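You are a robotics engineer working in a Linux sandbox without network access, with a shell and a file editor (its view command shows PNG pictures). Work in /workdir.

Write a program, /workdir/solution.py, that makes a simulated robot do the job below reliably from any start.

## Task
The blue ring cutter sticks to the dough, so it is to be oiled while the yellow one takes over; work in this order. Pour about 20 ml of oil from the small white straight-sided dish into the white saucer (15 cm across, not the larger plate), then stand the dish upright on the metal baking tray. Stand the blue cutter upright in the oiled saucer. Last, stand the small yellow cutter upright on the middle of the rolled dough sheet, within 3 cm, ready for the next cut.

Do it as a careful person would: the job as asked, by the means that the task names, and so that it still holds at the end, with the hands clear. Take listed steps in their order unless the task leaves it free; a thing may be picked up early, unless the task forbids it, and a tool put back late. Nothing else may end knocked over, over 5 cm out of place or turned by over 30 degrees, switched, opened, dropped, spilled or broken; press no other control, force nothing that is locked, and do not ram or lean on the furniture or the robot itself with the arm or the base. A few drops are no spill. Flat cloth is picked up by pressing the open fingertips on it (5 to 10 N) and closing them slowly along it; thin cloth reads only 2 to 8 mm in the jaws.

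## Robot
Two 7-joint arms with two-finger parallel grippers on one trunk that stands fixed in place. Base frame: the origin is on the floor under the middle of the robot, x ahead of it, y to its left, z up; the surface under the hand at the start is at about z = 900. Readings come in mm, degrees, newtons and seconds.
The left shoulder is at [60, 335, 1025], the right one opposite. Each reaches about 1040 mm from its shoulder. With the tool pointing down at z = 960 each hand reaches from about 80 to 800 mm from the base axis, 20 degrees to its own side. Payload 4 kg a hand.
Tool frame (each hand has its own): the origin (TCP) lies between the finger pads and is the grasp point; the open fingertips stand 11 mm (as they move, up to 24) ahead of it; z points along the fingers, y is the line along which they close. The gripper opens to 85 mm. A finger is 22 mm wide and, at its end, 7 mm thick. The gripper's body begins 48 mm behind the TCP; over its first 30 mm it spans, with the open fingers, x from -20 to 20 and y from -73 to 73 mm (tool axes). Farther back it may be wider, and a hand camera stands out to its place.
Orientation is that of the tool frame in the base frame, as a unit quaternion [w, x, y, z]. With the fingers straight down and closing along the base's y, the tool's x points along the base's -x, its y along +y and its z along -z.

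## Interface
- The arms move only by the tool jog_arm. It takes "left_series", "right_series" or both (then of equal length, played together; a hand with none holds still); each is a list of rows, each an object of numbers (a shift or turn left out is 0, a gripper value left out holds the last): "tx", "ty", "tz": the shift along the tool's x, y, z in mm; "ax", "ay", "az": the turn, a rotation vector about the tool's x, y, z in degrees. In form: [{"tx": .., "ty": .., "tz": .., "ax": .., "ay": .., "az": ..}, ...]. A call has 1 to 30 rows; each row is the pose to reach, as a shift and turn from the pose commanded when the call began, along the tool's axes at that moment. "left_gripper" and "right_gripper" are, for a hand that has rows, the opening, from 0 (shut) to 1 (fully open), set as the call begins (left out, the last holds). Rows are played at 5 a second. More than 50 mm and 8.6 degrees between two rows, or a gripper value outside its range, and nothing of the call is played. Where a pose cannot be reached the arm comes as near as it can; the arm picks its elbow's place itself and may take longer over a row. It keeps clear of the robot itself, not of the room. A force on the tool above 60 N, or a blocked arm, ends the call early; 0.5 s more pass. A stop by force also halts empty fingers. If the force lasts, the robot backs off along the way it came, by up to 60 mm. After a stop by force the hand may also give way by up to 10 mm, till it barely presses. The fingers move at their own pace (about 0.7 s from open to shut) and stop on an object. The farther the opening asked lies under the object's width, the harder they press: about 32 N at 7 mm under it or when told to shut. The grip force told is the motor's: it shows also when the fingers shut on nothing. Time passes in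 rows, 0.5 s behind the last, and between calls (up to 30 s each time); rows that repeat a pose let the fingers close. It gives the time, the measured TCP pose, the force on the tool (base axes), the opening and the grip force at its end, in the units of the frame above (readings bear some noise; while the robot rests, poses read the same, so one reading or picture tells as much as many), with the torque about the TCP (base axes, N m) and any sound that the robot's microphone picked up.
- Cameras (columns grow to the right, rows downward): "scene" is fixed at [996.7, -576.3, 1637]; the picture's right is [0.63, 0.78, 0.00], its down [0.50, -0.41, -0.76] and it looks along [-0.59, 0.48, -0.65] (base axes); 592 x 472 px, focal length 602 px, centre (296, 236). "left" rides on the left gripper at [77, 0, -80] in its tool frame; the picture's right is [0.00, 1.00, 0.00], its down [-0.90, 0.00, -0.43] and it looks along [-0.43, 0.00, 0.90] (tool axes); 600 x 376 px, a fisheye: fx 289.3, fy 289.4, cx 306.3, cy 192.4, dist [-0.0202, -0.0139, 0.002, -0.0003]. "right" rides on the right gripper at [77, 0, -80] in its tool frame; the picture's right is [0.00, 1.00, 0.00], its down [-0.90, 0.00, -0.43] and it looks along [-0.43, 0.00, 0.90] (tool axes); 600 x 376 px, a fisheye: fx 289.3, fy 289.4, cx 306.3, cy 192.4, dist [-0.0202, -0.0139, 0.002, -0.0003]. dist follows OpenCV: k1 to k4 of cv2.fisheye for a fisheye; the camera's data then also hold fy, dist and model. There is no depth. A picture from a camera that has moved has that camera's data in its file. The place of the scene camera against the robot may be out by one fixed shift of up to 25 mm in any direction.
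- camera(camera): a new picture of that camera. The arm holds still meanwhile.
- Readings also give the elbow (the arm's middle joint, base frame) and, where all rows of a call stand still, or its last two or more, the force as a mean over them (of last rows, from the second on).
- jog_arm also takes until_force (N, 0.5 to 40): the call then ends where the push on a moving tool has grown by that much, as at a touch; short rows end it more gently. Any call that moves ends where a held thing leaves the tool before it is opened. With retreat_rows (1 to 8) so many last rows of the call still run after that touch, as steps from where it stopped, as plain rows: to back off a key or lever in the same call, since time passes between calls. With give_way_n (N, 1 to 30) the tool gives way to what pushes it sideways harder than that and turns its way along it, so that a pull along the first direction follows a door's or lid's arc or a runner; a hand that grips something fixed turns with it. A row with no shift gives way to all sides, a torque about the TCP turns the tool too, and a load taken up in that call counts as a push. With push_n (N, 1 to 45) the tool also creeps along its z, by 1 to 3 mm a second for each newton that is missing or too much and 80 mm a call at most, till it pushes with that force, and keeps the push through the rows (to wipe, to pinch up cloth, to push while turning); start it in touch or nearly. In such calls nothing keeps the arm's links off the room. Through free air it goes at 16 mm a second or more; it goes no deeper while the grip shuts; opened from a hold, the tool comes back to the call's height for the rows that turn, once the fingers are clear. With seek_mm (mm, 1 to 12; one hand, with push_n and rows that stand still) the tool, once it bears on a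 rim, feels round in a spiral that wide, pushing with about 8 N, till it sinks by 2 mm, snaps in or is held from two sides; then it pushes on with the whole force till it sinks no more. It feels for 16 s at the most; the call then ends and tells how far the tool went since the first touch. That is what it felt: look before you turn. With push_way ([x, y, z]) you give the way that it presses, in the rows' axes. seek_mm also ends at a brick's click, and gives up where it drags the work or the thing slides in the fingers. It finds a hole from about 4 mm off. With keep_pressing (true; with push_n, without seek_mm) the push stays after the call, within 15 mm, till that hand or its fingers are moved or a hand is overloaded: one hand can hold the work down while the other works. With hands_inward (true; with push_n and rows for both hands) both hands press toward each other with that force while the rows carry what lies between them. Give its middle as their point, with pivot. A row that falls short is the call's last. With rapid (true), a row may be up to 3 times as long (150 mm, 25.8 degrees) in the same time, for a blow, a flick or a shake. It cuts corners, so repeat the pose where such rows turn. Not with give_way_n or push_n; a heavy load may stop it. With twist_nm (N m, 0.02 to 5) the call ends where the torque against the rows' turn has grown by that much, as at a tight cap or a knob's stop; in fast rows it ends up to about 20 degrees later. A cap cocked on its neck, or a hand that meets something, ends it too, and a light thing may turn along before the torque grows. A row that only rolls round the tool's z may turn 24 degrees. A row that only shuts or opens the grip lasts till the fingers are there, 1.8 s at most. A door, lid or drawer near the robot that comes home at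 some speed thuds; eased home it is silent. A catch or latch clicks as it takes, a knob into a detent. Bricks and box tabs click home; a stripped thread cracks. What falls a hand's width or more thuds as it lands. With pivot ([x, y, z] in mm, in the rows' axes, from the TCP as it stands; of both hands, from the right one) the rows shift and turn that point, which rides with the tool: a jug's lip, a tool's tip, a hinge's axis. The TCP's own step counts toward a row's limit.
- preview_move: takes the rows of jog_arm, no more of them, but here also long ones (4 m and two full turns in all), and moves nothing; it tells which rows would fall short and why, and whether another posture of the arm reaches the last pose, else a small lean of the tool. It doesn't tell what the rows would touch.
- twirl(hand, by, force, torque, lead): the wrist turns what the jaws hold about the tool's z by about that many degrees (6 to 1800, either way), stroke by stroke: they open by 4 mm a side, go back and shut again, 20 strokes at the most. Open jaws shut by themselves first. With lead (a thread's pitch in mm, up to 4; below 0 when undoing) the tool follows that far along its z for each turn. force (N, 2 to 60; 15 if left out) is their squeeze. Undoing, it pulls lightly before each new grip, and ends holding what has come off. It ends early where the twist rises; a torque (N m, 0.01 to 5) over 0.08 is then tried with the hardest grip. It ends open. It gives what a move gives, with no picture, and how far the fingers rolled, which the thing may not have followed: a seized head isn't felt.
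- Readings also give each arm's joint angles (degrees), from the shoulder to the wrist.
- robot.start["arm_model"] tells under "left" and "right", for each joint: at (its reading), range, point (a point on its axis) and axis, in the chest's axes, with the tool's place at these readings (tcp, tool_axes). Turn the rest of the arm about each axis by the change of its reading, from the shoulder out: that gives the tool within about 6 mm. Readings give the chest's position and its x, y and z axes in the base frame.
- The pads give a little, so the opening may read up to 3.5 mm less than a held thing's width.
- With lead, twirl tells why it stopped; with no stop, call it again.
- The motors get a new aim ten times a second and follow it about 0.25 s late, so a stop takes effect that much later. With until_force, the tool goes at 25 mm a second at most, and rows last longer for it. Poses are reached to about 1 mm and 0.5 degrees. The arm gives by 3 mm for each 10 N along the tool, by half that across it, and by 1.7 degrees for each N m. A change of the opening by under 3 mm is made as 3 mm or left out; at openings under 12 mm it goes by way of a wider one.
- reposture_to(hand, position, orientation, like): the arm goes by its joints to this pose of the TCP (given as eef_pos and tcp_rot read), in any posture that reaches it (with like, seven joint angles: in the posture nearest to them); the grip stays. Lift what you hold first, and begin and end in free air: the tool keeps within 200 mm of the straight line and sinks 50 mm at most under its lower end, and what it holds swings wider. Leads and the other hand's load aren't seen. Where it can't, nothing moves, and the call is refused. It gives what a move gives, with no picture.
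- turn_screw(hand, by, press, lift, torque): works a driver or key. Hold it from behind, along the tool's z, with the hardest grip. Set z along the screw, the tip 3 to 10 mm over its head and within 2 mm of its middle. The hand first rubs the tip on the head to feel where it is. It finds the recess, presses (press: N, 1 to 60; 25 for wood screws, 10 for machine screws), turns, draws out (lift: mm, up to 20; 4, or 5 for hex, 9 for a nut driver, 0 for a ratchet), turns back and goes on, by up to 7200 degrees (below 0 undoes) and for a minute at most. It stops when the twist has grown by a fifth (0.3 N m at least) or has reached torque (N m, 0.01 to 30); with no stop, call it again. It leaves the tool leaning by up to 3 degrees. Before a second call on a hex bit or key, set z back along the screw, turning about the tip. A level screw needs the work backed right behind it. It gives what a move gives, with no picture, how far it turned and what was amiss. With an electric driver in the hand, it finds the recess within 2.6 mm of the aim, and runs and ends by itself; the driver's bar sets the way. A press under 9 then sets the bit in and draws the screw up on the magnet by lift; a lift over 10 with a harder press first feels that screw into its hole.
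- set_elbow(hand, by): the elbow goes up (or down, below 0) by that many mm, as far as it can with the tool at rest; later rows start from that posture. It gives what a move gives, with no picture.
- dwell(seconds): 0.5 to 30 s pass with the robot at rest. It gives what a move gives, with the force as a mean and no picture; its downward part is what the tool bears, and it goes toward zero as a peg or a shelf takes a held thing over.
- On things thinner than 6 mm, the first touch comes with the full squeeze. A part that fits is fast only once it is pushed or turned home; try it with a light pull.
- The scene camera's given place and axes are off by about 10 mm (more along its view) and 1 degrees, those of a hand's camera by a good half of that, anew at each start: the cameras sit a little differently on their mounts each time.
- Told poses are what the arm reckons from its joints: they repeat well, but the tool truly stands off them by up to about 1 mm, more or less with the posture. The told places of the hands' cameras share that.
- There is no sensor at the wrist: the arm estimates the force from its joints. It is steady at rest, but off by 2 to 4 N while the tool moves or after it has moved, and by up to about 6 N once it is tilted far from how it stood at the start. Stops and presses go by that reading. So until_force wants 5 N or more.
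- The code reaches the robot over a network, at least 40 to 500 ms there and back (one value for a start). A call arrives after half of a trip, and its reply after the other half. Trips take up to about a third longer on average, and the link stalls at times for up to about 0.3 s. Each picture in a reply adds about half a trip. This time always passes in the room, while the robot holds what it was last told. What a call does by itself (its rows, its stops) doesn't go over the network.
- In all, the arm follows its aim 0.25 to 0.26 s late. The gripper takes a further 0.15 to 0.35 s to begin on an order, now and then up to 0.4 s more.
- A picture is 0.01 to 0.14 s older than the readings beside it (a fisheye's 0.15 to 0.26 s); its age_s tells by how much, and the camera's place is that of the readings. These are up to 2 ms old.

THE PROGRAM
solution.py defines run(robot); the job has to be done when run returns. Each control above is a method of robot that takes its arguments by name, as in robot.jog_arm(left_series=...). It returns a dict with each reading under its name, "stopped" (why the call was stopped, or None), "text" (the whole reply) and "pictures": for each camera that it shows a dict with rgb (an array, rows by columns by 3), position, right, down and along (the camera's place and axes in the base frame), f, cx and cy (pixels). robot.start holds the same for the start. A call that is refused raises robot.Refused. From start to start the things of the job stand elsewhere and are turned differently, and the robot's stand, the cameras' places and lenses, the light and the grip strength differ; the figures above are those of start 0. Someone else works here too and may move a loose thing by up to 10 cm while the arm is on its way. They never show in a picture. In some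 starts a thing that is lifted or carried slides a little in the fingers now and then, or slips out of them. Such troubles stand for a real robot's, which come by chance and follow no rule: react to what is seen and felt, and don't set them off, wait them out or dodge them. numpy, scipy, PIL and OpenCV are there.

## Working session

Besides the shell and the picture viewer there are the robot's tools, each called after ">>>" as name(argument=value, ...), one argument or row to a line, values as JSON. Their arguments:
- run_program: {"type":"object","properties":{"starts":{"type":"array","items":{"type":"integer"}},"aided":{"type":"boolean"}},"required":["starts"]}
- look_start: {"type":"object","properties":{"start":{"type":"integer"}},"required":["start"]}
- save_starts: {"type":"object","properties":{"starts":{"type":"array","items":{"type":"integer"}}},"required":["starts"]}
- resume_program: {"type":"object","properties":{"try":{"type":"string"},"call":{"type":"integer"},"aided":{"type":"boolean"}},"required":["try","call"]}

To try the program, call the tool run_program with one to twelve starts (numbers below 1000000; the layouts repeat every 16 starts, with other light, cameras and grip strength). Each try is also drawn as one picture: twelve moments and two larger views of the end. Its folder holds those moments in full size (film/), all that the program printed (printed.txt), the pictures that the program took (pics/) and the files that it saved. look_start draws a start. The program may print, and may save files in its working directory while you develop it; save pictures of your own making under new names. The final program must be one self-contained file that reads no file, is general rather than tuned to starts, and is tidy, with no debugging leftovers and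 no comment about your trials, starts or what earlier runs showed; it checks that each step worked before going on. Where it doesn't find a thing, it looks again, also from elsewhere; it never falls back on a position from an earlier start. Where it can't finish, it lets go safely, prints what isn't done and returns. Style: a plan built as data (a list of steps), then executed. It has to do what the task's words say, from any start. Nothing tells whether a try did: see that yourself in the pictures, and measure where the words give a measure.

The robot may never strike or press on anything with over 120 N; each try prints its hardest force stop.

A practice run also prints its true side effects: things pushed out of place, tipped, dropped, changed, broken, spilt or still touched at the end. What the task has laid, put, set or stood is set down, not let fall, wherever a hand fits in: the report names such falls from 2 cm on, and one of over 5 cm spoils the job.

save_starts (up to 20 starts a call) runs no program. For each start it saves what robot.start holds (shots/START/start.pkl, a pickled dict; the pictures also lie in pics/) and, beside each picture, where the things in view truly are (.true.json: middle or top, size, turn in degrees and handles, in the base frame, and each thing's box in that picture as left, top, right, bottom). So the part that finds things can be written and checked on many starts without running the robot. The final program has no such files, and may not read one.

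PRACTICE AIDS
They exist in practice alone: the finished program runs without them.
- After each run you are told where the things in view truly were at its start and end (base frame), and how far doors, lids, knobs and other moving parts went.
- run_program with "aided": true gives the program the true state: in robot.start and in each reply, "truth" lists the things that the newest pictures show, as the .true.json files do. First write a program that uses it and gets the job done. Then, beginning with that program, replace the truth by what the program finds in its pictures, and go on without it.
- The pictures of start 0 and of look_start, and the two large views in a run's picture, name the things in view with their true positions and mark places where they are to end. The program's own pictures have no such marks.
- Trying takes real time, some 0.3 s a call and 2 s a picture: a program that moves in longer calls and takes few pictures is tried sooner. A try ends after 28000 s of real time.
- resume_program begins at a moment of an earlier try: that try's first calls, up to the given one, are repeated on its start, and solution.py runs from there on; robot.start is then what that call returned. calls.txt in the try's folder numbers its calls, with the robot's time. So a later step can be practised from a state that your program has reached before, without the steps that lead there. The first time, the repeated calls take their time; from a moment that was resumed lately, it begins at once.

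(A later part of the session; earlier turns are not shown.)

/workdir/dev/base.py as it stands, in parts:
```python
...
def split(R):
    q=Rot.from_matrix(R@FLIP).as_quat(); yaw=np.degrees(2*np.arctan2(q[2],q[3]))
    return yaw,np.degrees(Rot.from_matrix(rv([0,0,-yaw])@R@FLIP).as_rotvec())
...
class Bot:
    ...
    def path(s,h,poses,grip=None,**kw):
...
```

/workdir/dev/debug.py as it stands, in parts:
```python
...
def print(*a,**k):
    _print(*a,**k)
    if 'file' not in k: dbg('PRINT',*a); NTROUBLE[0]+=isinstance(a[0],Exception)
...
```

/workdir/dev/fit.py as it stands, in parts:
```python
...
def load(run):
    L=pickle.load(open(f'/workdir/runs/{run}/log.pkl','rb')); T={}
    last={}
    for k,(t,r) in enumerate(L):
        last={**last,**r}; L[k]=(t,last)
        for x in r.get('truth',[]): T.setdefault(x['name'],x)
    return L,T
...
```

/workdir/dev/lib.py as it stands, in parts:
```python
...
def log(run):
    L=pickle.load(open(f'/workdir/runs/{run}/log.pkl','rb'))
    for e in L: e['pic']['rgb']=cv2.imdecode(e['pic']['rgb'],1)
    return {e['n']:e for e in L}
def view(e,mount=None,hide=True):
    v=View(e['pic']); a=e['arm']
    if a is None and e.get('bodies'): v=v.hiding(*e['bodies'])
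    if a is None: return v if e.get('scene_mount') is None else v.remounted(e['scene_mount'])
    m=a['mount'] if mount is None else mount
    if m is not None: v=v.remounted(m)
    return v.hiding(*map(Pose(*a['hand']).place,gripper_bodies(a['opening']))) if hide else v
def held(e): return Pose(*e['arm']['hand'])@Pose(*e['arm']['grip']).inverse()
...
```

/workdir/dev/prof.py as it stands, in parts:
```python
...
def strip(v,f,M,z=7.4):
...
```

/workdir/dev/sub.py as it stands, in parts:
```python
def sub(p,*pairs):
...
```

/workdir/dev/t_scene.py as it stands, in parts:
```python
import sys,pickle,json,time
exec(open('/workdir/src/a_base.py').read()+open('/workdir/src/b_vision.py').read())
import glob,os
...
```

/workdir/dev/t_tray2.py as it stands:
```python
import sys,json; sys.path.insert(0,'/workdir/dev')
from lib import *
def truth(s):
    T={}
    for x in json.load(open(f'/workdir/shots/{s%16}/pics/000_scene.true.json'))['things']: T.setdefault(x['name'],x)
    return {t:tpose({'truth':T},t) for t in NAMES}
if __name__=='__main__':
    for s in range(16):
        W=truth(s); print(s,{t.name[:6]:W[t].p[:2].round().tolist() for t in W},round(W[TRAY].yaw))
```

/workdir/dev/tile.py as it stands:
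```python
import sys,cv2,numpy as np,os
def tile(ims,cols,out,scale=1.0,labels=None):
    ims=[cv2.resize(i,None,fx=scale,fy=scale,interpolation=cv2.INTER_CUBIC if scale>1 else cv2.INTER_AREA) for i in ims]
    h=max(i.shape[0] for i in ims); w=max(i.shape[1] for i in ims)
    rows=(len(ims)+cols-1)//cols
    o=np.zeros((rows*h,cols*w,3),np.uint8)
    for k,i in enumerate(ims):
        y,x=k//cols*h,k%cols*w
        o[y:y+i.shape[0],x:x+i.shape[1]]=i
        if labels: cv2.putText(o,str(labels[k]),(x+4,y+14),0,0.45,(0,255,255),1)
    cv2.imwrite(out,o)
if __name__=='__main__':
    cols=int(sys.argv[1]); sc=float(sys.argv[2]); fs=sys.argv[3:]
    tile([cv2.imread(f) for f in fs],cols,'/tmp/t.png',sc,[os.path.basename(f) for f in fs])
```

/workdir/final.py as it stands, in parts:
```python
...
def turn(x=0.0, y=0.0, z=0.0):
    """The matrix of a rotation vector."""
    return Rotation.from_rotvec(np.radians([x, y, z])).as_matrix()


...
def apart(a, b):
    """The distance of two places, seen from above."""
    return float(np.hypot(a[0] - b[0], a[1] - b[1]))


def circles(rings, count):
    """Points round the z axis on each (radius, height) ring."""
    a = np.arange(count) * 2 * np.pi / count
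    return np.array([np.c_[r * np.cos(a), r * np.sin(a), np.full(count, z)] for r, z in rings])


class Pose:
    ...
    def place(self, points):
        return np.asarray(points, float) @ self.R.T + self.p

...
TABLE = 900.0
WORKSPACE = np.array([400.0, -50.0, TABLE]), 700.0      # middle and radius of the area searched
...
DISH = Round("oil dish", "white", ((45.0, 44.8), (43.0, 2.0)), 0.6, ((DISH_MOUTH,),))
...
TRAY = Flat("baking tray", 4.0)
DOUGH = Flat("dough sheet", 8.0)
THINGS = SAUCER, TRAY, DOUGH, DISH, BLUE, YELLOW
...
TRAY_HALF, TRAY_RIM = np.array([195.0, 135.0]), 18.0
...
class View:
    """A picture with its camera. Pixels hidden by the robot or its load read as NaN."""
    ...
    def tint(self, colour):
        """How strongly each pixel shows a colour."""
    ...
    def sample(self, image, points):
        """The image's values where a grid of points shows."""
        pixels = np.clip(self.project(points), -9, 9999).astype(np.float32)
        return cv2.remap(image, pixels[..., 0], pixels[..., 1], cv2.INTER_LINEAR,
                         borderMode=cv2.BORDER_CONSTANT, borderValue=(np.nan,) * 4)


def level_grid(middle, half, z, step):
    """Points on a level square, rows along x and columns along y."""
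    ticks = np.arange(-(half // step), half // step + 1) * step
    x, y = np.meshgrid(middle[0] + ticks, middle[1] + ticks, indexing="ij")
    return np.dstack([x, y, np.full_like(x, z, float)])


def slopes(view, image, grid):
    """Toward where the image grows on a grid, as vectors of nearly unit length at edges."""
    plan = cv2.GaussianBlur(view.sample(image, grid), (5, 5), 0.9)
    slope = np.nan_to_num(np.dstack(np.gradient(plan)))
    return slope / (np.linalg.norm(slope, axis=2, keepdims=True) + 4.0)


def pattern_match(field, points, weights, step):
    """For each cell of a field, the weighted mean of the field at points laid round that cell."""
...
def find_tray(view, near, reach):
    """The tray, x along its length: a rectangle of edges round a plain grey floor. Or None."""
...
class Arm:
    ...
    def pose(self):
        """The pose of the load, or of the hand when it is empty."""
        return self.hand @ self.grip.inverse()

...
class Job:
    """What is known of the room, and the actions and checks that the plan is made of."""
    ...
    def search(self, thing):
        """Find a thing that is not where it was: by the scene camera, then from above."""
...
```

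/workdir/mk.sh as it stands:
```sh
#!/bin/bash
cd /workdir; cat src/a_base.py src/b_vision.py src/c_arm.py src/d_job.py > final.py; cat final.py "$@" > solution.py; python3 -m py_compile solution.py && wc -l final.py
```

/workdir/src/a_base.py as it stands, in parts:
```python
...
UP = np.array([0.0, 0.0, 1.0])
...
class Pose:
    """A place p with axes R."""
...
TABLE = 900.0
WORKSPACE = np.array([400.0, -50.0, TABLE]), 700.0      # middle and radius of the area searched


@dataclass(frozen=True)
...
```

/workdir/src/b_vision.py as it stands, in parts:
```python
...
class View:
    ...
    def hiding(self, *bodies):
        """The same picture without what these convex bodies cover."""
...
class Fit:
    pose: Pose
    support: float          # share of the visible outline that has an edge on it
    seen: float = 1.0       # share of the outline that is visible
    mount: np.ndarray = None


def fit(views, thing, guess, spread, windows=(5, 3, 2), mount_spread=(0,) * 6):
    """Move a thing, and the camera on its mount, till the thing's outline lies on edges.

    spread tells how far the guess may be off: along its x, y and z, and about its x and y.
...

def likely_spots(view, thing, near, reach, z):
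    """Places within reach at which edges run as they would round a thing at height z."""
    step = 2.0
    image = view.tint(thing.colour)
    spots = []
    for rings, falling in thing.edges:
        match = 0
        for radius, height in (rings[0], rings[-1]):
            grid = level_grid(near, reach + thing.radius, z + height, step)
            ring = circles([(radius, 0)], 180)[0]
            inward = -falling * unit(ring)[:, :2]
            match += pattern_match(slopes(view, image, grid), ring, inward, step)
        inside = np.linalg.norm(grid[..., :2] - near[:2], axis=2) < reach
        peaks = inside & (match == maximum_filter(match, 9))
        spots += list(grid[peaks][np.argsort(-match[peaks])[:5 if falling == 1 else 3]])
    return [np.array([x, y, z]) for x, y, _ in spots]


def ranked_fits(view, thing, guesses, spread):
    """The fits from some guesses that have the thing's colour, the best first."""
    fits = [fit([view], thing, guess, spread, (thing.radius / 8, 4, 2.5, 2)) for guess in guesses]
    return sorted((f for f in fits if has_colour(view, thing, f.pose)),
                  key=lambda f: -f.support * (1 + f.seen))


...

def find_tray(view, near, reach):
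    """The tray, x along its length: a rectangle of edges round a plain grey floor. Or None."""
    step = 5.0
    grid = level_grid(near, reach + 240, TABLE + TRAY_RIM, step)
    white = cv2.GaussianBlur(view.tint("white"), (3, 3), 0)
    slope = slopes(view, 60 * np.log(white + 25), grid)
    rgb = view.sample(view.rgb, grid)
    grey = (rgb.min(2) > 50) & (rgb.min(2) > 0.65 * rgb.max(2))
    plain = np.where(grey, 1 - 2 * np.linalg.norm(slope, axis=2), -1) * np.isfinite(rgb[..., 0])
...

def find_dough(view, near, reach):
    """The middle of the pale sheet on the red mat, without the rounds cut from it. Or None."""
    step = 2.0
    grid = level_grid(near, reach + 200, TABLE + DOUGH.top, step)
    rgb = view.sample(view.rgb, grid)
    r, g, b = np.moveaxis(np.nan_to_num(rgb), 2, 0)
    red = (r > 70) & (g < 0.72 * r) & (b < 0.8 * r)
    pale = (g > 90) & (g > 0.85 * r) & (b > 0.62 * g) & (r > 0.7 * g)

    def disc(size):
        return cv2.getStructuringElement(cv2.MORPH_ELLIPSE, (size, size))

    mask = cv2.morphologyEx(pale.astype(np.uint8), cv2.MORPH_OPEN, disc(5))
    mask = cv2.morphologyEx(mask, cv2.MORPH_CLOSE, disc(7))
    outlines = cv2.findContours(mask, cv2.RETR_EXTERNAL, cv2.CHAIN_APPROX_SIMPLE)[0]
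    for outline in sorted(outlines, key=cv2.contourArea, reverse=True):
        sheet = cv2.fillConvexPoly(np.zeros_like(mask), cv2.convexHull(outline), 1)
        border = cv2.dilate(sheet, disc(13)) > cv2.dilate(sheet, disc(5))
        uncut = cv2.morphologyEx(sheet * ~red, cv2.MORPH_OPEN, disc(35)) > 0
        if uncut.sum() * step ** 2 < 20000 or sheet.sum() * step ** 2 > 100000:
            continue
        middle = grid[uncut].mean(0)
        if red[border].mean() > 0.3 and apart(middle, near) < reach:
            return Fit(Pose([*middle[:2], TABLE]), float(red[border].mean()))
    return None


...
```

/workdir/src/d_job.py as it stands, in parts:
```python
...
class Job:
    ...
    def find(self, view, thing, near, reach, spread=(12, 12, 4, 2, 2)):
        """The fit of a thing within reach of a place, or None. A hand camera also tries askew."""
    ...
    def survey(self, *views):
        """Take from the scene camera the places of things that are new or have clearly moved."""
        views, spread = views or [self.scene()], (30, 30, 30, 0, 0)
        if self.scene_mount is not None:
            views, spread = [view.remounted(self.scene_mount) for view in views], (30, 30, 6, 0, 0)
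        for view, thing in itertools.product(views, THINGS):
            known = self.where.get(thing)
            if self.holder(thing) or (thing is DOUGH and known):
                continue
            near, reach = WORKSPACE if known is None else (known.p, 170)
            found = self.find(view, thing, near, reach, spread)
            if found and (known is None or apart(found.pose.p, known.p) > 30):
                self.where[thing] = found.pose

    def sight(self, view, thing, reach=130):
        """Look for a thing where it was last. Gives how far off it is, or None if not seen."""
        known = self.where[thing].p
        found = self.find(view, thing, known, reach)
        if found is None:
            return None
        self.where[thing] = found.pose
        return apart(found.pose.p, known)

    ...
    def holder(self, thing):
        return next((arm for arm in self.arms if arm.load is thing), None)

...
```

```bash
cd /workdir && cat > dev/t_tray3.py <<'EOF'
import sys,json; sys.path.insert(0,'/workdir/dev')
from lib import *
from t_tray2 import truth
ims=[];lab=[]
for s in map(int,sys.argv[1:]):
    class R: start=pickle.load(open(f'/workdir/shots/{s}/start.pkl','rb'))
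    job=Job(R()); W=truth(s); c=W[TRAY].p
    vs=[job.first_view]
    if s==162:
        from replay import pic
        vs.append(View(pic('030_start162','009_scene')))
    for v in vs:
        g=level_grid(c,300,918,1.6); im=np.nan_to_num(v.sample(v.rgb,g)).astype(np.uint8)[...,::-1].copy()
        f=find_tray(v,*WORKSPACE); f2=find_tray(v,c,60)
        print(s,f and (f.pose.p.round(),round(f.support,2),round(f.seen,2)),f2 and (f2.pose.p.round(),round(f2.support,2),round(f2.seen,2)),c)
        if f2:
            q=f2.pose.place([[195,135,0],[-195,135,0],[-195,-135,0],[195,-135,0]]); cv2.polylines(im,[((q[:,:2]-g[0,0,:2])/1.6)[:,::-1].astype(np.int32)],True,(0,255,0))
        ims.append(im); lab.append(str(s))
tile(ims,4,'/tmp/t.png',1,lab)
EOF
python3 dev/t_tray3.py 118 162 164 102 158 130 146
```

```text
118 (array([425., 430., 900.]), np.float64(0.64), np.float64(1.0)) (array([425., 370., 900.]), np.float64(0.58), np.float64(1.0)) [455. 320. 900.]
162 (array([310., 380., 900.]), np.float64(0.79), np.float64(0.62)) (array([311., 380., 900.]), np.float64(0.78), np.float64(0.62)) [316. 360. 900.]
162 (array([305., 375., 900.]), np.float64(0.62), np.float64(1.0)) (array([301., 375., 900.]), np.float64(0.62), np.float64(1.0)) [316. 360. 900.]
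164 None (array([386., 371., 900.]), np.float64(0.64), np.float64(0.5)) [376. 351. 900.]
102 (array([430., 300., 900.]), np.float64(0.72), np.float64(1.0)) (array([430., 300., 900.]), np.float64(0.72), np.float64(1.0)) [455. 320. 900.]
158 (array([500., 195., 900.]), np.float64(0.75), np.float64(1.0)) (array([500., 195., 900.]), np.float64(0.75), np.float64(1.0)) [505. 220. 900.]
130 (array([315., 360., 900.]), np.float64(0.68), np.float64(0.93)) (array([316., 360., 900.]), np.float64(0.68), np.float64(0.93)) [316. 360. 900.]
146 (array([315., 375., 900.]), np.float64(0.68), np.float64(1.0)) (array([316., 375., 900.]), np.float64(0.68), np.float64(1.0)) [316. 360. 900.]
```

View /tmp/t.png

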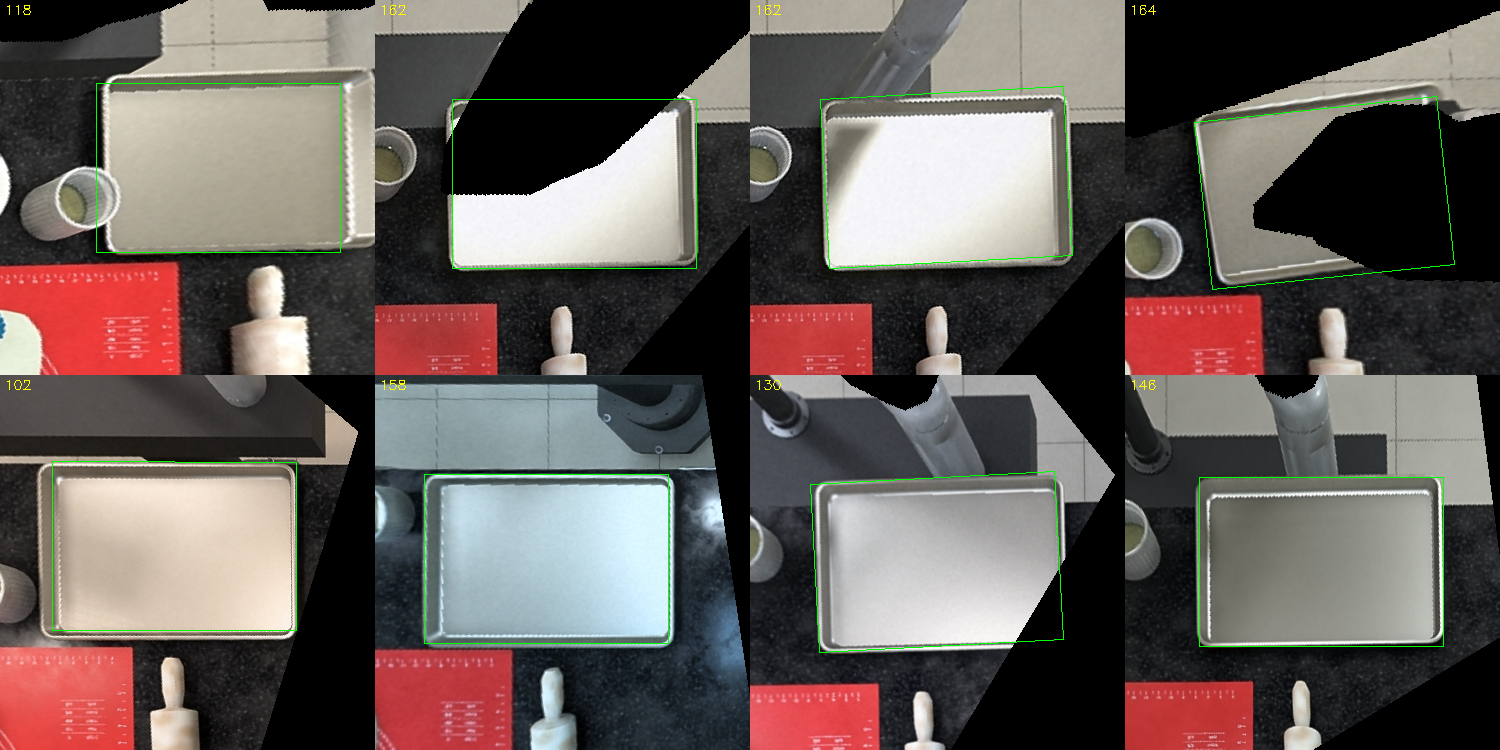

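```bash
cd /workdir && grep -h "find baking tray hand" runs/0{19,20,21,30}_*/debug.txt | python3 -c "
import sys,re,numpy as np
R=[]
for l in sys.stdin:
    m=re.search(r'sup ([\d.]+) seen ([\d.]+) err \[(.*)\]',l)
    if m:
        e=np.hypot(*map(float,m[3].split())); R.append((float(m[1]),float(m[2]),e))
    else: print(l.strip())
R=np.array(R); g=R[R[:,2]<40]; print(len(g),np.percentile(g[:,0],[0,2,10,50,90,100]), np.percentile(g[:,2],[50,90,100]))
print(g[np.argsort(g[:,0])[:12]]); print(R[R[:,2]>=40])
"; cut -c1-150 runs/030_start118/debug.txt | head -24; cut -c1-150 runs/030_start164/debug.txt | head -20
```

```text
100 [0.43 0.45 0.47 0.55 0.63 0.7 ] [ 5.         20.65635492 35.        ]
[[ 0.43  0.87  5.  ]
 [ 0.45  0.83  0.  ]
 [ 0.45  0.88  5.  ]
 [ 0.45  0.89  5.  ]
 [ 0.46  0.91 20.  ]
 [ 0.46  0.87 20.  ]
 [ 0.46  0.83  0.  ]
 [ 0.47  0.85  0.  ]
 [ 0.47  0.9  25.  ]
 [ 0.47  0.92  0.  ]
 [ 0.47  0.88  0.  ]
 [ 0.47  0.85  0.  ]]
[[5.30000000e-01 9.10000000e-01 5.49782684e+02]
 [5.40000000e-01 8.90000000e-01 5.36694513e+02]
 [5.40000000e-01 8.90000000e-01 5.34804637e+02]
 [5.30000000e-01 9.00000000e-01 5.34804637e+02]
 [5.40000000e-01 8.90000000e-01 5.36694513e+02]
 [5.30000000e-01 9.00000000e-01 5.34804637e+02]]
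  19.5 p0 UNTWIST right [-38.  16.   2.  72.  -1.  92.  91.]
  21.6 p1 choose oil dish left lean 15 yaw-b 0
  31.7 p2 find saucer hand [476. -95. 889.] sup 1.00 seen 1.00 err [ -5.4  -1.6 -11. ] tilt 0.0/0
  48.8 p6 calib sup 1.00 [ -2.74  -3.99 -12.17  -0.15  -0.13  -0.03] err [ 0.2 -2.  -0. ] tilt 0.0/0
  55.6 p8 choose oil dish right lean -0 yaw-b 0
  65.8 p9 find saucer hand [479. -92. 913.] sup 1.00 seen 1.00 err [-2.   0.6 12.5] tilt 0.0/0
  83.5 p13 calib sup 1.00 [ 0.48 -4.63 11.75 -0.6   0.02 -0.15] err [-1.2  1.1 -0. ] tilt 0.0/0
  90.2 p14 find baking tray hand [430. 320. 900.] sup 0.47 seen 0.90 err [-25.   0.]
  90.2 p14 choose oil dish right lean -0 yaw-b 0
  94.5 p15 find oil dish hand [517.  63. 900.] sup 0.98 seen 0.87 err [-0.5  1.7 -0.4] tilt 1.2/0
  99.8 p16 find oil dish hand [517.  63. 900.] sup 0.97 seen 0.83 err [-0.2  1.8 -0.6] tilt 1.1/0
 103.1 p17 find oil dish hand [518.  63. 900.] sup 0.89 seen 0.71 err [ 0.4  2.  -0.4] tilt 1.0/0
 106.2 p17 fingers 0 -> 6.4 z 944.0 q [ 36.  48. -25.  56.  22.  80. -17.]
 106.2 p18 inhand oil dish sup 0.94 seen 0.60 d [ 2.4  1.1 -0.2] [0.1 0.9] err [ 0.5  2.1 -0.5] tilt 0.9/0
 111.2 p19 inhand oil dish sup 0.86 seen 0.60 d [ 0.2  0.3 -0.1] [ 0.2 -0.1] err [ 0.2  2.  -1.1] tilt 0.2/1
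 116.3 p19 carried to [469. -48. 945.] yaw-b -21 ease 42 q [ 29.  32. -22.  76.  16.  76. -38.]
 116.3 p20 inhand oil dish sup 0.84 seen 0.58 d [-0.9 -0.1  0.1] [-0.3  0. ] err [ 0.3  1.9 -0.2] tilt 0.3/1
 116.3 p20 find saucer hand [481. -91. 900.] sup 1.00 seen 0.48 err [-0.   1.7 -0.2] tilt 1.1/0
 122.8 p21 inhand oil dish sup 0.74 seen 0.58 d [ 0.5  0.1 -0.4] [-0.4 -0.2] err [ 0.9  1.5 -0.4] tilt 21.7/22
 122.8 p21    gauge tilt 21.7 30.7 kept 120.1
 128.0 p22 inhand oil dish sup 0.71 seen 0.58 d [-0.3 -0.1  0.3] [-0.   0.1] err [ 0.6  1.8 -0.4] tilt 29.1/29
 128.0 p22    gauge tilt 29.1 31.1 kept 87.5
 133.4 p23 inhand oil dish sup 0.88 seen 0.59 d [-0.5  0.3 -1. ] [ 0.4 -0. ] err [ 0.1  1.8 -1.1] tilt 36.2/36
 133.4 p23    gauge tilt 36.2 31.9 kept 61.7
  17.6 p0 UNTWIST right [-38.  16.   0.  72.   0.  92.  90.]
  19.8 p1 find baking tray scene NONE
  19.8 p1 choose oil dish right lean -0 yaw-b 0
  30.2 p2 find saucer hand [ 370. -128.  893.] sup 1.00 seen 1.00 err [ 5.2  0.9 -7.5] tilt 0.0/0
  48.0 p6 calib sup 0.99 [-4.97 -0.98 -8.41 -0.26 -0.18 -0.02] err [-0.3 -1.2 -0. ] tilt 0.0/0
  53.9 p7 find baking tray scene NONE
  53.9 p8 choose oil dish right lean -0 yaw-b 0
  67.5 p9 find baking tray hand [375. 350. 900.] sup 0.56 seen 0.89 err [-1. -1.]
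  67.5 p9 choose oil dish right lean -0 yaw-b 0
  71.9 p10 find oil dish hand [473.  51. 900.] sup 0.98 seen 0.84 err [-0.1 -0.2 -0.3] tilt 0.7/0
  77.5 p11 find oil dish hand [473.  51. 900.] sup 0.93 seen 0.80 err [ 0.1 -0.4 -0.6] tilt 0.6/0
  80.8 p12 find oil dish hand [473.  51. 900.] sup 0.97 seen 0.72 err [ 0.3 -0.2 -0.5] tilt 0.7/0
  84.0 p12 fingers 0 -> 7.2 z 943.5 q [ 42.  40. -14.  69.  14.  73. -14.]
  84.0 p13 inhand oil dish sup 1.00 seen 0.57 d [ 0.4 -0.5 -0.5] [0.3 0.5] err [ 0.5 -0.1 -0.8] tilt 0.6/0
  87.8 p14 inhand oil dish sup 1.00 seen 0.57 d [0.4 0.3 0.2] [ 0.2 -0.1] err [ 0.3 -0.1 -1.1] tilt 0.1/1
  92.4 p14 carried to [343. -91. 945.] yaw-b -11 ease 33 q [ 39.  14. -14. 102.   8.  66. -26.]
  92.4 p15 inhand oil dish sup 0.78 seen 0.57 d [ 0.3 -0.4 -0.2] [-0.3 -0.2] err [ 0.5 -0.7 -1. ] tilt 0.3/1
  92.4 p15 find saucer hand [ 364. -130.  900.] sup 1.00 seen 0.49 err [-0.6 -0.4  0.3] tilt 0.8/0
  99.3 p16 inhand oil dish sup 0.70 seen 0.57 d [-0.  -0.  -0.1] [-0.   0.1] err [ 0.3 -0.5 -0.7] tilt 21.9/22
  99.3 p16    gauge tilt 21.9 33.9 kept 119.1
```

```bash
cd /workdir && cat > dev/t_tray4.py <<'EOF'
# collect hand and scene views with the tray's truth
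import sys,json; sys.path.insert(0,'/workdir/dev')
from lib import *
from t_tray2 import truth
D=[]
for run in sorted(glob.glob('/workdir/runs/02[01]_*')+glob.glob('/workdir/runs/030_*')):
    run=os.path.basename(run); s=int(run.split('start')[1]); W=truth(s)
    try: L=log(run)
    except Exception as e: print(run,e); continue
    ns=0
    for n,e in L.items():
        st=e['stack']
        if e['arm'] is None:
            if e.get('bodies') and (ns<2 or n==max(L)): D.append((run,n,'scene',e,W[TRAY]))
            ns+=1
        elif 'face' in st and e['arm']['mount'] is not None: D.append((run,n,'hand',e,W[TRAY]))
for d in D: d[3]['pic']['rgb']=cv2.imencode('.png',d[3]['pic']['rgb'])[1]
pickle.dump([(a,b,c,e,(p.p,p.R)) for a,b,c,e,p in D],open('/tmp/tray.pkl','wb')); print(len(D))
ims=[];lab=[]
for run,n,k,e,p in D:
    e['pic']['rgb']=cv2.imdecode(e['pic']['rgb'],1); v=view(e)
    if k=='hand' and apart(v.pose.p,p.p)<250 and len(ims)<60:
        g=level_grid(p.p,260,918,2); ims.append(np.nan_to_num(v.sample(v.rgb,g)).astype(np.uint8)[...,::-1].copy()); lab.append(run[9:]+' '+str(n))
tile(ims[::3],5,'/tmp/t.png',1,lab[::3])
EOF
python3 dev/t_tray4.py
```

```text
311
```

View /tmp/t.png

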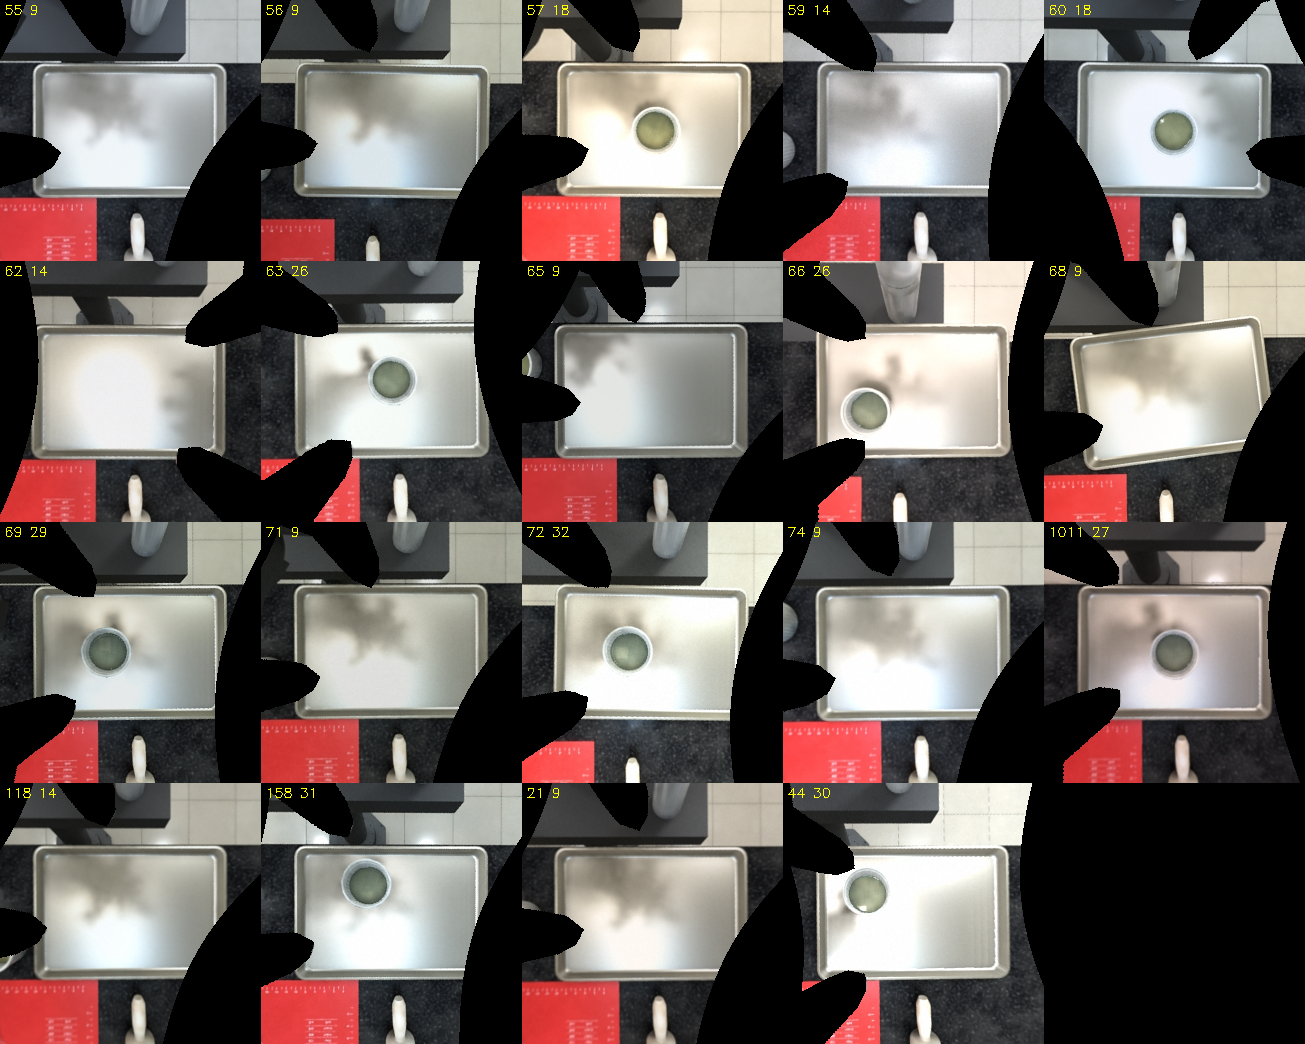

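```bash
cd /workdir && cat > dev/t_tray5.py <<'EOF'
import sys,json,time; sys.path.insert(0,'/workdir/dev')
from lib import *
from t_tray2 import truth
def maps(view,near,reach):
    step = 5.0
    grid = level_grid(near, reach + 240, TABLE + TRAY_RIM, step)
    white = cv2.GaussianBlur(view.tint("white"), (3, 3), 0)
    slope = slopes(view, 60 * np.log(white + 25), grid)
    rgb = view.sample(view.rgb, grid)
    grey = (rgb.min(2) > 50) & (rgb.min(2) > 0.65 * rgb.max(2))
    plain = np.where(grey, 1 - 2 * np.linalg.norm(slope, axis=2), -1) * np.isfinite(rgb[..., 0])
    fine = level_grid(near, reach + 240, TABLE + TRAY_RIM, step/2)
    s=slopes(view,100*np.log(view.tint("white")+25),fine); z=(s[...,0]+1j*s[...,1])**2
    lines=cv2.GaussianBlur(np.dstack([z.real,z.imag]).astype(np.float32),(0,0),2)
    k=(len(fine)-1)//2-(len(grid)-1); lines=lines[k::2,k::2][:len(grid),:len(grid)]
    def band(inset):
        rim, inward = [], []
        for axis, side in itertools.product((0, 1), (-1, 1)):
            normal, along = np.eye(3)[axis] * side, np.eye(3)[1 - axis]
            run = np.arange(20 - TRAY_HALF[1 - axis], TRAY_HALF[1 - axis] - 20, 2.0)
            rim += [normal * (TRAY_HALF[axis]-inset) + along * s for s in run]
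            inward += [-normal] * len(run)
        return np.array(rim),np.array(inward)
    rim,inward=band(0); rim2=np.vstack([band(i)[0] for i in (4,12,20)]); in2=np.vstack([inward]*3)
    floor = level_grid((0, 0), TRAY_HALF[0], 0, step).reshape(-1, 3)
    floor = floor[(np.abs(floor[:, :2]) < TRAY_HALF - 30).all(1)]
    vis=np.isfinite(rgb[...,:1]).astype(np.float32)
    out=[]
    for yaw in range(0,180,3):
        R=turn(z=yaw); n=in2@R.T; n=(n[:,0]+1j*n[:,1])**2
        out.append([pattern_match(slope, rim @ R.T, (inward @ R.T)[:, :2], step),pattern_match(plain[..., None].astype(np.float32), floor @ R.T, 1, step),
          pattern_match(lines,rim2@R.T,np.c_[n.real,n.imag],step),pattern_match(vis,rim@R.T,1,step)])
    return grid,np.array(out)
WS=[(.6,.4,0),(.3,.3,.4),(.25,.25,.75),(0,.3,.7),(.3,.2,1)]
def ev(tag,v,p,near,reach):
    g,M=maps(v,near,reach); d=np.linalg.norm(g[...,:2]-p[:2],axis=2); ok=np.linalg.norm(g[...,:2]-near[:2],axis=2)<reach
    r=[]
    for w in WS:
        m=np.tensordot(np.array(w),M[:,:3],(0,1)); 
        def best(mask):
            if not mask.any(): return (0,0,0,0)
            mm=np.where(mask,m,-9); i=np.unravel_index(mm.argmax(),mm.shape); return (float(mm[i]),float(M[i[0],3][i[1:]]),float(d[i[1:]]),float(g[i[1:]][0]))
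        r.append([best(ok&(d<45)),best(ok&(d>=45)&(d<200)),best(ok&(d>=200)),best(ok&(d>=200)&(g[...,0]>200))])
    return tag,np.array(r)
if __name__=='__main__':
    res=[]
    if sys.argv[1]=='a':
        for s in range(100,200):
            class R: start=pickle.load(open(f'/workdir/shots/{s}/start.pkl','rb'))
            res.append(ev(('first',s),Job(R()).first_view,truth(s)[TRAY].p,*WORKSPACE))
    else:
        for run,n,k,e,p in pickle.load(open('/tmp/tray.pkl','rb')):
            e['pic']['rgb']=cv2.imdecode(e['pic']['rgb'],1); v=view(e)
            res.append(ev((k,run,n),v,p[0],*(WORKSPACE if k=='scene' else (v.pose.p,300))))
    pickle.dump(res,open(f'/tmp/tray_{sys.argv[1]}.pkl','wb'))
EOF
(time OMP_NUM_THREADS=1 python3 dev/t_tray5.py a) 2>&1 | tail -3 & (time OMP_NUM_THREADS=1 python3 dev/t_tray5.py b) 2>&1 | tail -5; wait
```

```text
real	6m43.761s
user	5m7.480s
sys	0m54.813s
Still running in the background as job /tmp/bash_jobs.1000/358a80eb61c9 (pid 10109).
```

```bash
cd /workdir && cat > dev/t_tray6.py <<'EOF'
import pickle,numpy as np
np.set_printoptions(precision=2,suppress=True,linewidth=200)
res=pickle.load(open('/tmp/tray_a.pkl','rb'))+pickle.load(open('/tmp/tray_b.pkl','rb'))
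for kind in('first','scene','hand'):
    A=np.array([r for t,r in res if t[0]==kind]); print(kind,len(A))
    for w in range(A.shape[1]):
        a=A[:,w]; vis=(a[:,0,1]>0.55)&(a[:,0,0]>0)
        t=a[vis,0]; 
        print(' w',w,'n',vis.sum(),'true',np.percentile(t[:,0],[0,5,50]),'norm',np.percentile(t[:,0]/t[:,1],[0,5,50]),'err',np.percentile(t[:,2],[50,90,100]),'| near',(a[vis,1,0]>t[:,0]).sum(),np.percentile(a[:,1,0],[50,100]),'far',(a[vis,2,0]>t[:,0]).sum(),np.percentile(a[:,2,0],[50,100]),'farx',(a[vis,3,0]>t[:,0]).sum(),np.percentile(a[:,3,0],[50,100]),np.percentile(a[:,3,0]/np.maximum(a[:,3,1],.3),[50,100]))
EOF
python3 dev/t_tray6.py
```

```text
first 100
 w 0 n 100 true [0.32 0.5  0.66] norm [0.45 0.58 0.72] err [20.   35.46 43.01] | near 4 [0.51 0.74] far 1 [0.46 0.58] farx 1 [0.37 0.58] [0.51 0.77]
 w 1 n 100 true [0.26 0.42 0.53] norm [0.37 0.46 0.56] err [15.   29.39 43.01] | near 2 [0.39 0.58] far 1 [0.34 0.42] farx 1 [0.27 0.41] [0.35 0.54]
 w 2 n 100 true [0.31 0.45 0.57] norm [0.42 0.48 0.61] err [15.   30.05 43.01] | near 1 [0.4  0.62] far 0 [0.31 0.4 ] farx 0 [0.28 0.39] [0.34 0.51]
 w 3 n 100 true [0.26 0.37 0.48] norm [0.37 0.46 0.5 ] err [17.76 30.43 44.72] | near 2 [0.37 0.52] far 0 [0.3  0.36] farx 0 [0.23 0.36] [0.31 0.46]
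 w 4 n 100 true [0.37 0.5  0.65] norm [0.44 0.53 0.69] err [15.   30.05 43.01] | near 1 [0.44 0.7 ] far 0 [0.32 0.41] farx 0 [0.3  0.39] [0.36 0.51]
scene 77
 w 0 n 70 true [0.5  0.54 0.68] norm [0.5  0.54 0.7 ] err [15.92 32.02 43.01] | near 4 [0.49 0.75] far 2 [0.51 0.62] farx 1 [0.38 0.62] [0.43 0.64]
 w 1 n 70 true [0.4  0.42 0.52] norm [0.42 0.42 0.54] err [15.   25.   43.01] | near 4 [0.36 0.56] far 0 [0.37 0.42] farx 0 [0.27 0.42] [0.31 0.45]
 w 2 n 70 true [0.42 0.45 0.57] norm [0.42 0.48 0.59] err [11.95 25.   43.01] | near 3 [0.38 0.58] far 0 [0.35 0.4 ] farx 0 [0.26 0.4 ] [0.32 0.45]
 w 3 n 70 true [0.33 0.39 0.48] norm [0.37 0.41 0.49] err [15.   28.28 44.72] | near 2 [0.36 0.44] far 0 [0.32 0.37] farx 0 [0.26 0.37] [0.3  0.41]
 w 4 n 70 true [0.44 0.49 0.64] norm [0.44 0.54 0.67] err [11.95 25.   43.01] | near 2 [0.4  0.65] far 0 [0.35 0.41] farx 0 [0.28 0.41] [0.35 0.47]
hand 234
 w 0 n 58 true [0.36 0.37 0.46] norm [0.49 0.52 0.59] err [ 4.36 21.01 26.8 ] | near 0 [0.21 0.53] far 0 [0.29 0.49] farx 0 [0.24 0.44] [0.33 0.79]
 w 1 n 58 true [0.29 0.3  0.41] norm [0.46 0.48 0.52] err [3.73 5.35 7.26] | near 0 [0.15 0.43] far 0 [0.21 0.35] farx 0 [0.17 0.3 ] [0.24 0.57]
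 w 2 n 58 true [0.33 0.34 0.48] norm [0.55 0.56 0.6 ] err [ 4.04  5.58 11.2 ] | near 0 [0.15 0.46] far 0 [0.2  0.32] farx 0 [0.17 0.3 ] [0.24 0.54]
 w 3 n 58 true [0.24 0.27 0.4 ] norm [0.4  0.42 0.5 ] err [ 4.08  6.66 15.76] | near 0 [0.13 0.38] far 0 [0.18 0.3 ] farx 0 [0.16 0.3 ] [0.21 0.58]
 w 4 n 58 true [0.39 0.39 0.56] norm [0.64 0.65 0.69] err [ 4.04  5.58 11.2 ] | near 0 [0.15 0.5 ] far 0 [0.22 0.31] farx 0 [0.19 0.31] [0.27 0.55]
```

```bash
cd /workdir && cp -r src src_030 && cat > /tmp/e.py <<'EOF'
import sys; sys.path.insert(0,'dev'); from sub import sub
sub('src/b_vision.py',(('def find_tray(view, near, reach):','def find_dough('),'''def tray_rim(*insets):
    """Points round the tray, so far inside its outline, and the inward direction at each."""
    points, inward = [], []
    for inset, axis, side in itertools.product(insets, (0, 1), (-1, 1)):
        normal, along = np.eye(3)[axis] * side, np.eye(3)[1 - axis]
        run = np.arange(20 - TRAY_HALF[1 - axis], TRAY_HALF[1 - axis] - 20, 2.0)
        points += [normal * (TRAY_HALF[axis] - inset) + along * s for s in run]
        inward += [-normal] * len(run)
    return np.array(points), np.array(inward)


def doubled(vectors):
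    """Level vectors with their angles doubled, so that opposite ones become alike."""
    x, y = vectors[..., 0], vectors[..., 1]
    return np.stack([x * x - y * y, 2 * x * y], -1)


def find_tray(view, near, reach):
    """The tray, x along its length: a frame of lines round a plain grey floor. Or None."""
    step = 5.0
    fine = level_grid(near, reach + 240, TABLE + TRAY_RIM, step / 2)
    grid = fine[::2, ::2]
    white = np.log(view.tint("white") + 25)
    lines = cv2.pyrDown(doubled(slopes(view, 100 * white, fine)))
    slope = slopes(view, 60 * cv2.GaussianBlur(white, (3, 3), 0), grid)
    rgb = view.sample(view.rgb, grid)
    grey = (rgb.min(2) > 50) & (rgb.min(2) > 0.65 * rgb.max(2))
    plain = np.where(grey, 1 - 2 * np.linalg.norm(slope, axis=2), -1) * np.isfinite(rgb[..., 0])

    (rim, inward), (frame, across) = tray_rim(0), tray_rim(4, 12, 20)
    floor = level_grid((0, 0), TRAY_HALF[0], 0, step).reshape(-1, 3)
    floor = floor[(np.abs(floor[:, :2]) < TRAY_HALF - 30).all(1)]
    distance = np.linalg.norm(grid[..., :2] - near[:2], axis=2)
    penalty = np.where((distance < reach) & (grid[..., 0] > FRONT), 0.03 * distance / reach, 9.0)
    options = []
    for yaw in range(0, 180, 3):
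        R = turn(z=yaw)
        match = (pattern_match(lines, frame @ R.T, doubled(across @ R.T), step)
                 + 0.3 * pattern_match(slope, rim @ R.T, (inward @ R.T)[:, :2], step)
                 + 0.2 * pattern_match(plain[..., None].astype(np.float32), floor @ R.T, 1, step))
        match -= penalty
        cell = np.unravel_index(match.argmax(), match.shape)
        options.append((float(match[cell]), Pose([*grid[cell][:2], TABLE], R)))
    match, pose = max(options, key=lambda option: option[0])
    seen = np.isfinite(view.sample(white, pose.place(frame + TRAY_RIM * UP)[None])).mean()
    return Fit(pose, match / seen, seen) if seen > 0.25 and match > 0.42 * seen else None


'''))
sub('src/a_base.py',('''# middle and radius of the area searched
''','''# middle and radius of the area searched
FRONT = 150.0                                           # no thing stands at a smaller x
'''))
EOF
cat dev/sub.py; python3 /tmp/e.py; grep -n "def find_dough" -B4 -A2 src/b_vision.py
```

```text
def sub(p,*pairs):
    p='/workdir/'+p; s=open(p).read()
    for a,b in pairs:
        if isinstance(a,tuple):
            i=s.index(a[0]); j=s.index(a[1],i) if a[1] else len(s); s=s[:i]+b+s[j:]
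        else:
            assert s.count(a)==1,(a,s.count(a)); s=s.replace(a,b)
    open(p,'w').write(s)
332-    seen = np.isfinite(view.sample(white, pose.place(frame + TRAY_RIM * UP)[None])).mean()
333-    return Fit(pose, match / seen, seen) if seen > 0.25 and match > 0.42 * seen else None
334-
335-
336:def find_dough(view, near, reach):
337-    """The middle of the pale sheet on the red mat, without the rounds cut from it. Or None."""
338-    step = 2.0
```

```bash
cd /workdir && cat > /tmp/e.py <<'EOF'
import sys; sys.path.insert(0,'dev'); from sub import sub
sub('src/b_vision.py',
('''def likely_spots(view''','''def within_reach(grid, near, reach):
    """Which points of a grid lie near a place and in front of the robot."""
    return (np.linalg.norm(grid[..., :2] - near[:2], axis=2) < reach) & (grid[..., 0] > FRONT)


def likely_spots(view'''),
('''        inside = np.linalg.norm(grid[..., :2] - near[:2], axis=2) < reach
        peaks = inside & (match == maximum_filter(match, 9))
''','''        peaks = within_reach(grid, near, reach) & (match == maximum_filter(match, 9))
'''),
('np.where((distance < reach) & (grid[..., 0] > FRONT), 0.03','np.where(within_reach(grid, near, reach), 0.03'),
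('''    mount: np.ndarray = None
''','''    mount: np.ndarray = None

    @property
    def evidence(self):
        return self.support * (1 + self.seen)
'''),
('''                  key=lambda f: -f.support * (1 + f.seen))''','''                  key=lambda f: -f.evidence)'''))
sub('src/d_job.py',
(('        for view, thing in itertools.product(views, THINGS):','    def sight('),'''        for thing in THINGS:
            known = self.where.get(thing)
            if self.holder(thing) or (thing is DOUGH and known):
                continue
            near, reach = WORKSPACE if known is None else (known.p, 170)
            fits = filter(None, (self.find(view, thing, near, reach, spread) for view in views))
            found = max(fits, key=lambda f: f.evidence, default=None)
            if found and (known is None or apart(found.pose.p, known.p) > 30):
                self.where[thing] = found.pose

'''))
EOF
python3 /tmp/e.py; cat > dev/t_tray7.py <<'EOF'
import sys,json,time; sys.path.insert(0,'/workdir/dev')
from lib import *
from t_tray2 import truth
np.set_printoptions(precision=2,suppress=True,linewidth=200)
R_={}
def note(kind,tag,f,p):
    e=None if f is None else apart(f.pose.p,p)
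    if f is None: print(kind,tag,'NONE',flush=True)
    else:
        R_.setdefault(kind,[]).append((f.support,f.seen,e))
        if e>(45 if kind in('first','scene') else 15): print(kind,tag,np.round(f.pose.p-p),round(f.support,2),round(f.seen,2),flush=True)
if sys.argv[1]=='a':
    for s in range(100,200):
        class R: start=pickle.load(open(f'/workdir/shots/{s}/start.pkl','rb'))
        note('first',s,find_tray(Job(R()).first_view,*WORKSPACE),truth(s)[TRAY].p)
else:
    for run in sorted(glob.glob('/workdir/runs/02[01]_*')+glob.glob('/workdir/runs/030_*')):
        run=os.path.basename(run); s=int(run.split('start')[1]); p=truth(s)[TRAY].p
        L=log(run); ns=0
        for n,e in L.items():
            st=e['stack']; a=e['arm']
            if a is None:
                if e.get('bodies') and (ns<2 or n==max(L)): note('scene',(run,n),find_tray(view(e),*WORKSPACE),p)
                ns+=1
            elif a['mount'] is None: continue
            elif 'face' in st:
                v=view(e)
                if apart(v.pose.p,p)<250: note('hand',(run,n),find_tray(v,p+[20,-20,0],130),p)
                elif n%3==0:
                    f=find_tray(v,v.pose.p,300)
                    if f: note('neg',(run,n),f,p)
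            elif 'bring_over' in st and a['load']=='oil dish' and apart(held(e).p,p)<150:
                v=view(e).hiding(held(e).place(circles(DISH.outline,24)))
                note('carry',(run,n),find_tray(v,p+[10,10,0],130),p)
for k,a in R_.items(): print(k,len(a)); print(np.percentile(a,[0,5,50,90,100],axis=0).T)
EOF
(OMP_NUM_THREADS=1 python3 dev/t_tray7.py a > /tmp/a.txt 2>&1 &  OMP_NUM_THREADS=1 python3 dev/t_tray7.py b > /tmp/b.txt 2>&1; wait); cat /tmp/a.txt /tmp/b.txt
```

```text
first 118 [-30. 115.   0.] 0.54 1.0
first 100
[[  0.49   0.54   0.68   0.75   0.82]
 [  0.64   0.74   1.     1.     1.  ]
 [  0.     5.    15.81  30.05 118.85]]
neg ('020_start58', 69) [ 47. -71.   0.] 0.64 0.37
neg ('020_start60', 66) [19. -7.  0.] 0.6 0.41
neg ('020_start62', 36) [-27. -65.   0.] 0.46 0.46
neg ('020_start62', 39) [-26. -65.   0.] 0.47 0.45
neg ('020_start62', 45) [-46. -68.   0.] 0.56 0.54
neg ('020_start62', 48) [-46. -68.   0.] 0.55 0.53
neg ('020_start62', 51) [-45. -68.   0.] 0.56 0.54
neg ('020_start62', 63) [-26. -64.   0.] 0.47 0.45
neg ('020_start62', 66) [-26. -64.   0.] 0.47 0.45
neg ('020_start62', 69) [-27. -65.   0.] 0.45 0.46
neg ('020_start62', 75) [-44. -64.   0.] 0.58 0.53
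neg ('020_start62', 78) [-46. -64.   0.] 0.59 0.54
neg ('020_start62', 81) [-44. -68.   0.] 0.57 0.54
neg ('020_start62', 93) [-27. -64.   0.] 0.46 0.45
neg ('020_start62', 96) [-26. -64.   0.] 0.47 0.46
neg ('020_start62', 99) [-26. -64.   0.] 0.46 0.45
neg ('020_start62', 105) [-44. -68.   0.] 0.56 0.54
neg ('020_start62', 108) [-43. -67.   0.] 0.58 0.53
neg ('020_start62', 111) [-46. -63.   0.] 0.57 0.53
neg ('021_start63', 36) [ 316. -385.    0.] 0.43 0.29
neg ('021_start67', 36) [-266. -817.    0.] 0.47 0.33
neg ('021_start69', 39) [ 303. -489.    0.] 0.46 0.31
scene ('021_start72', 1) NONE
scene ('021_start72', 7) NONE
neg ('021_start72', 42) [-219. -661.    0.] 0.51 0.34
scene ('030_start118', 1) [-30. 115.   0.] 0.54 1.0
scene ('030_start118', 7) [-30. 115.   0.] 0.54 1.0
scene ('030_start158', 1) NONE
scene ('030_start158', 7) NONE
scene ('030_start44', 1) NONE
scene ('030_start44', 7) NONE
scene ('030_start44', 55) NONE
scene 70
[[  0.53   0.54   0.68   0.74   0.8 ]
 [  0.7    0.88   1.     1.     1.  ]
 [  5.     5.    11.95  30.41 118.85]]
hand 55
[[0.6  0.65 0.69 0.74 0.77]
 [0.61 0.75 0.83 0.88 0.94]
 [0.   0.   0.   5.   7.07]]
carry 28
[[ 0.45  0.48  0.58  0.65  0.69]
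 [ 0.31  0.32  0.4   0.65  0.73]
 [ 0.    0.    7.07 11.18 15.  ]]
neg 24
[[  0.43   0.45   0.53   0.59   0.64]
 [  0.29   0.31   0.46   0.54   0.61]
 [  4.48  27.51  78.29 551.86 858.91]]
```

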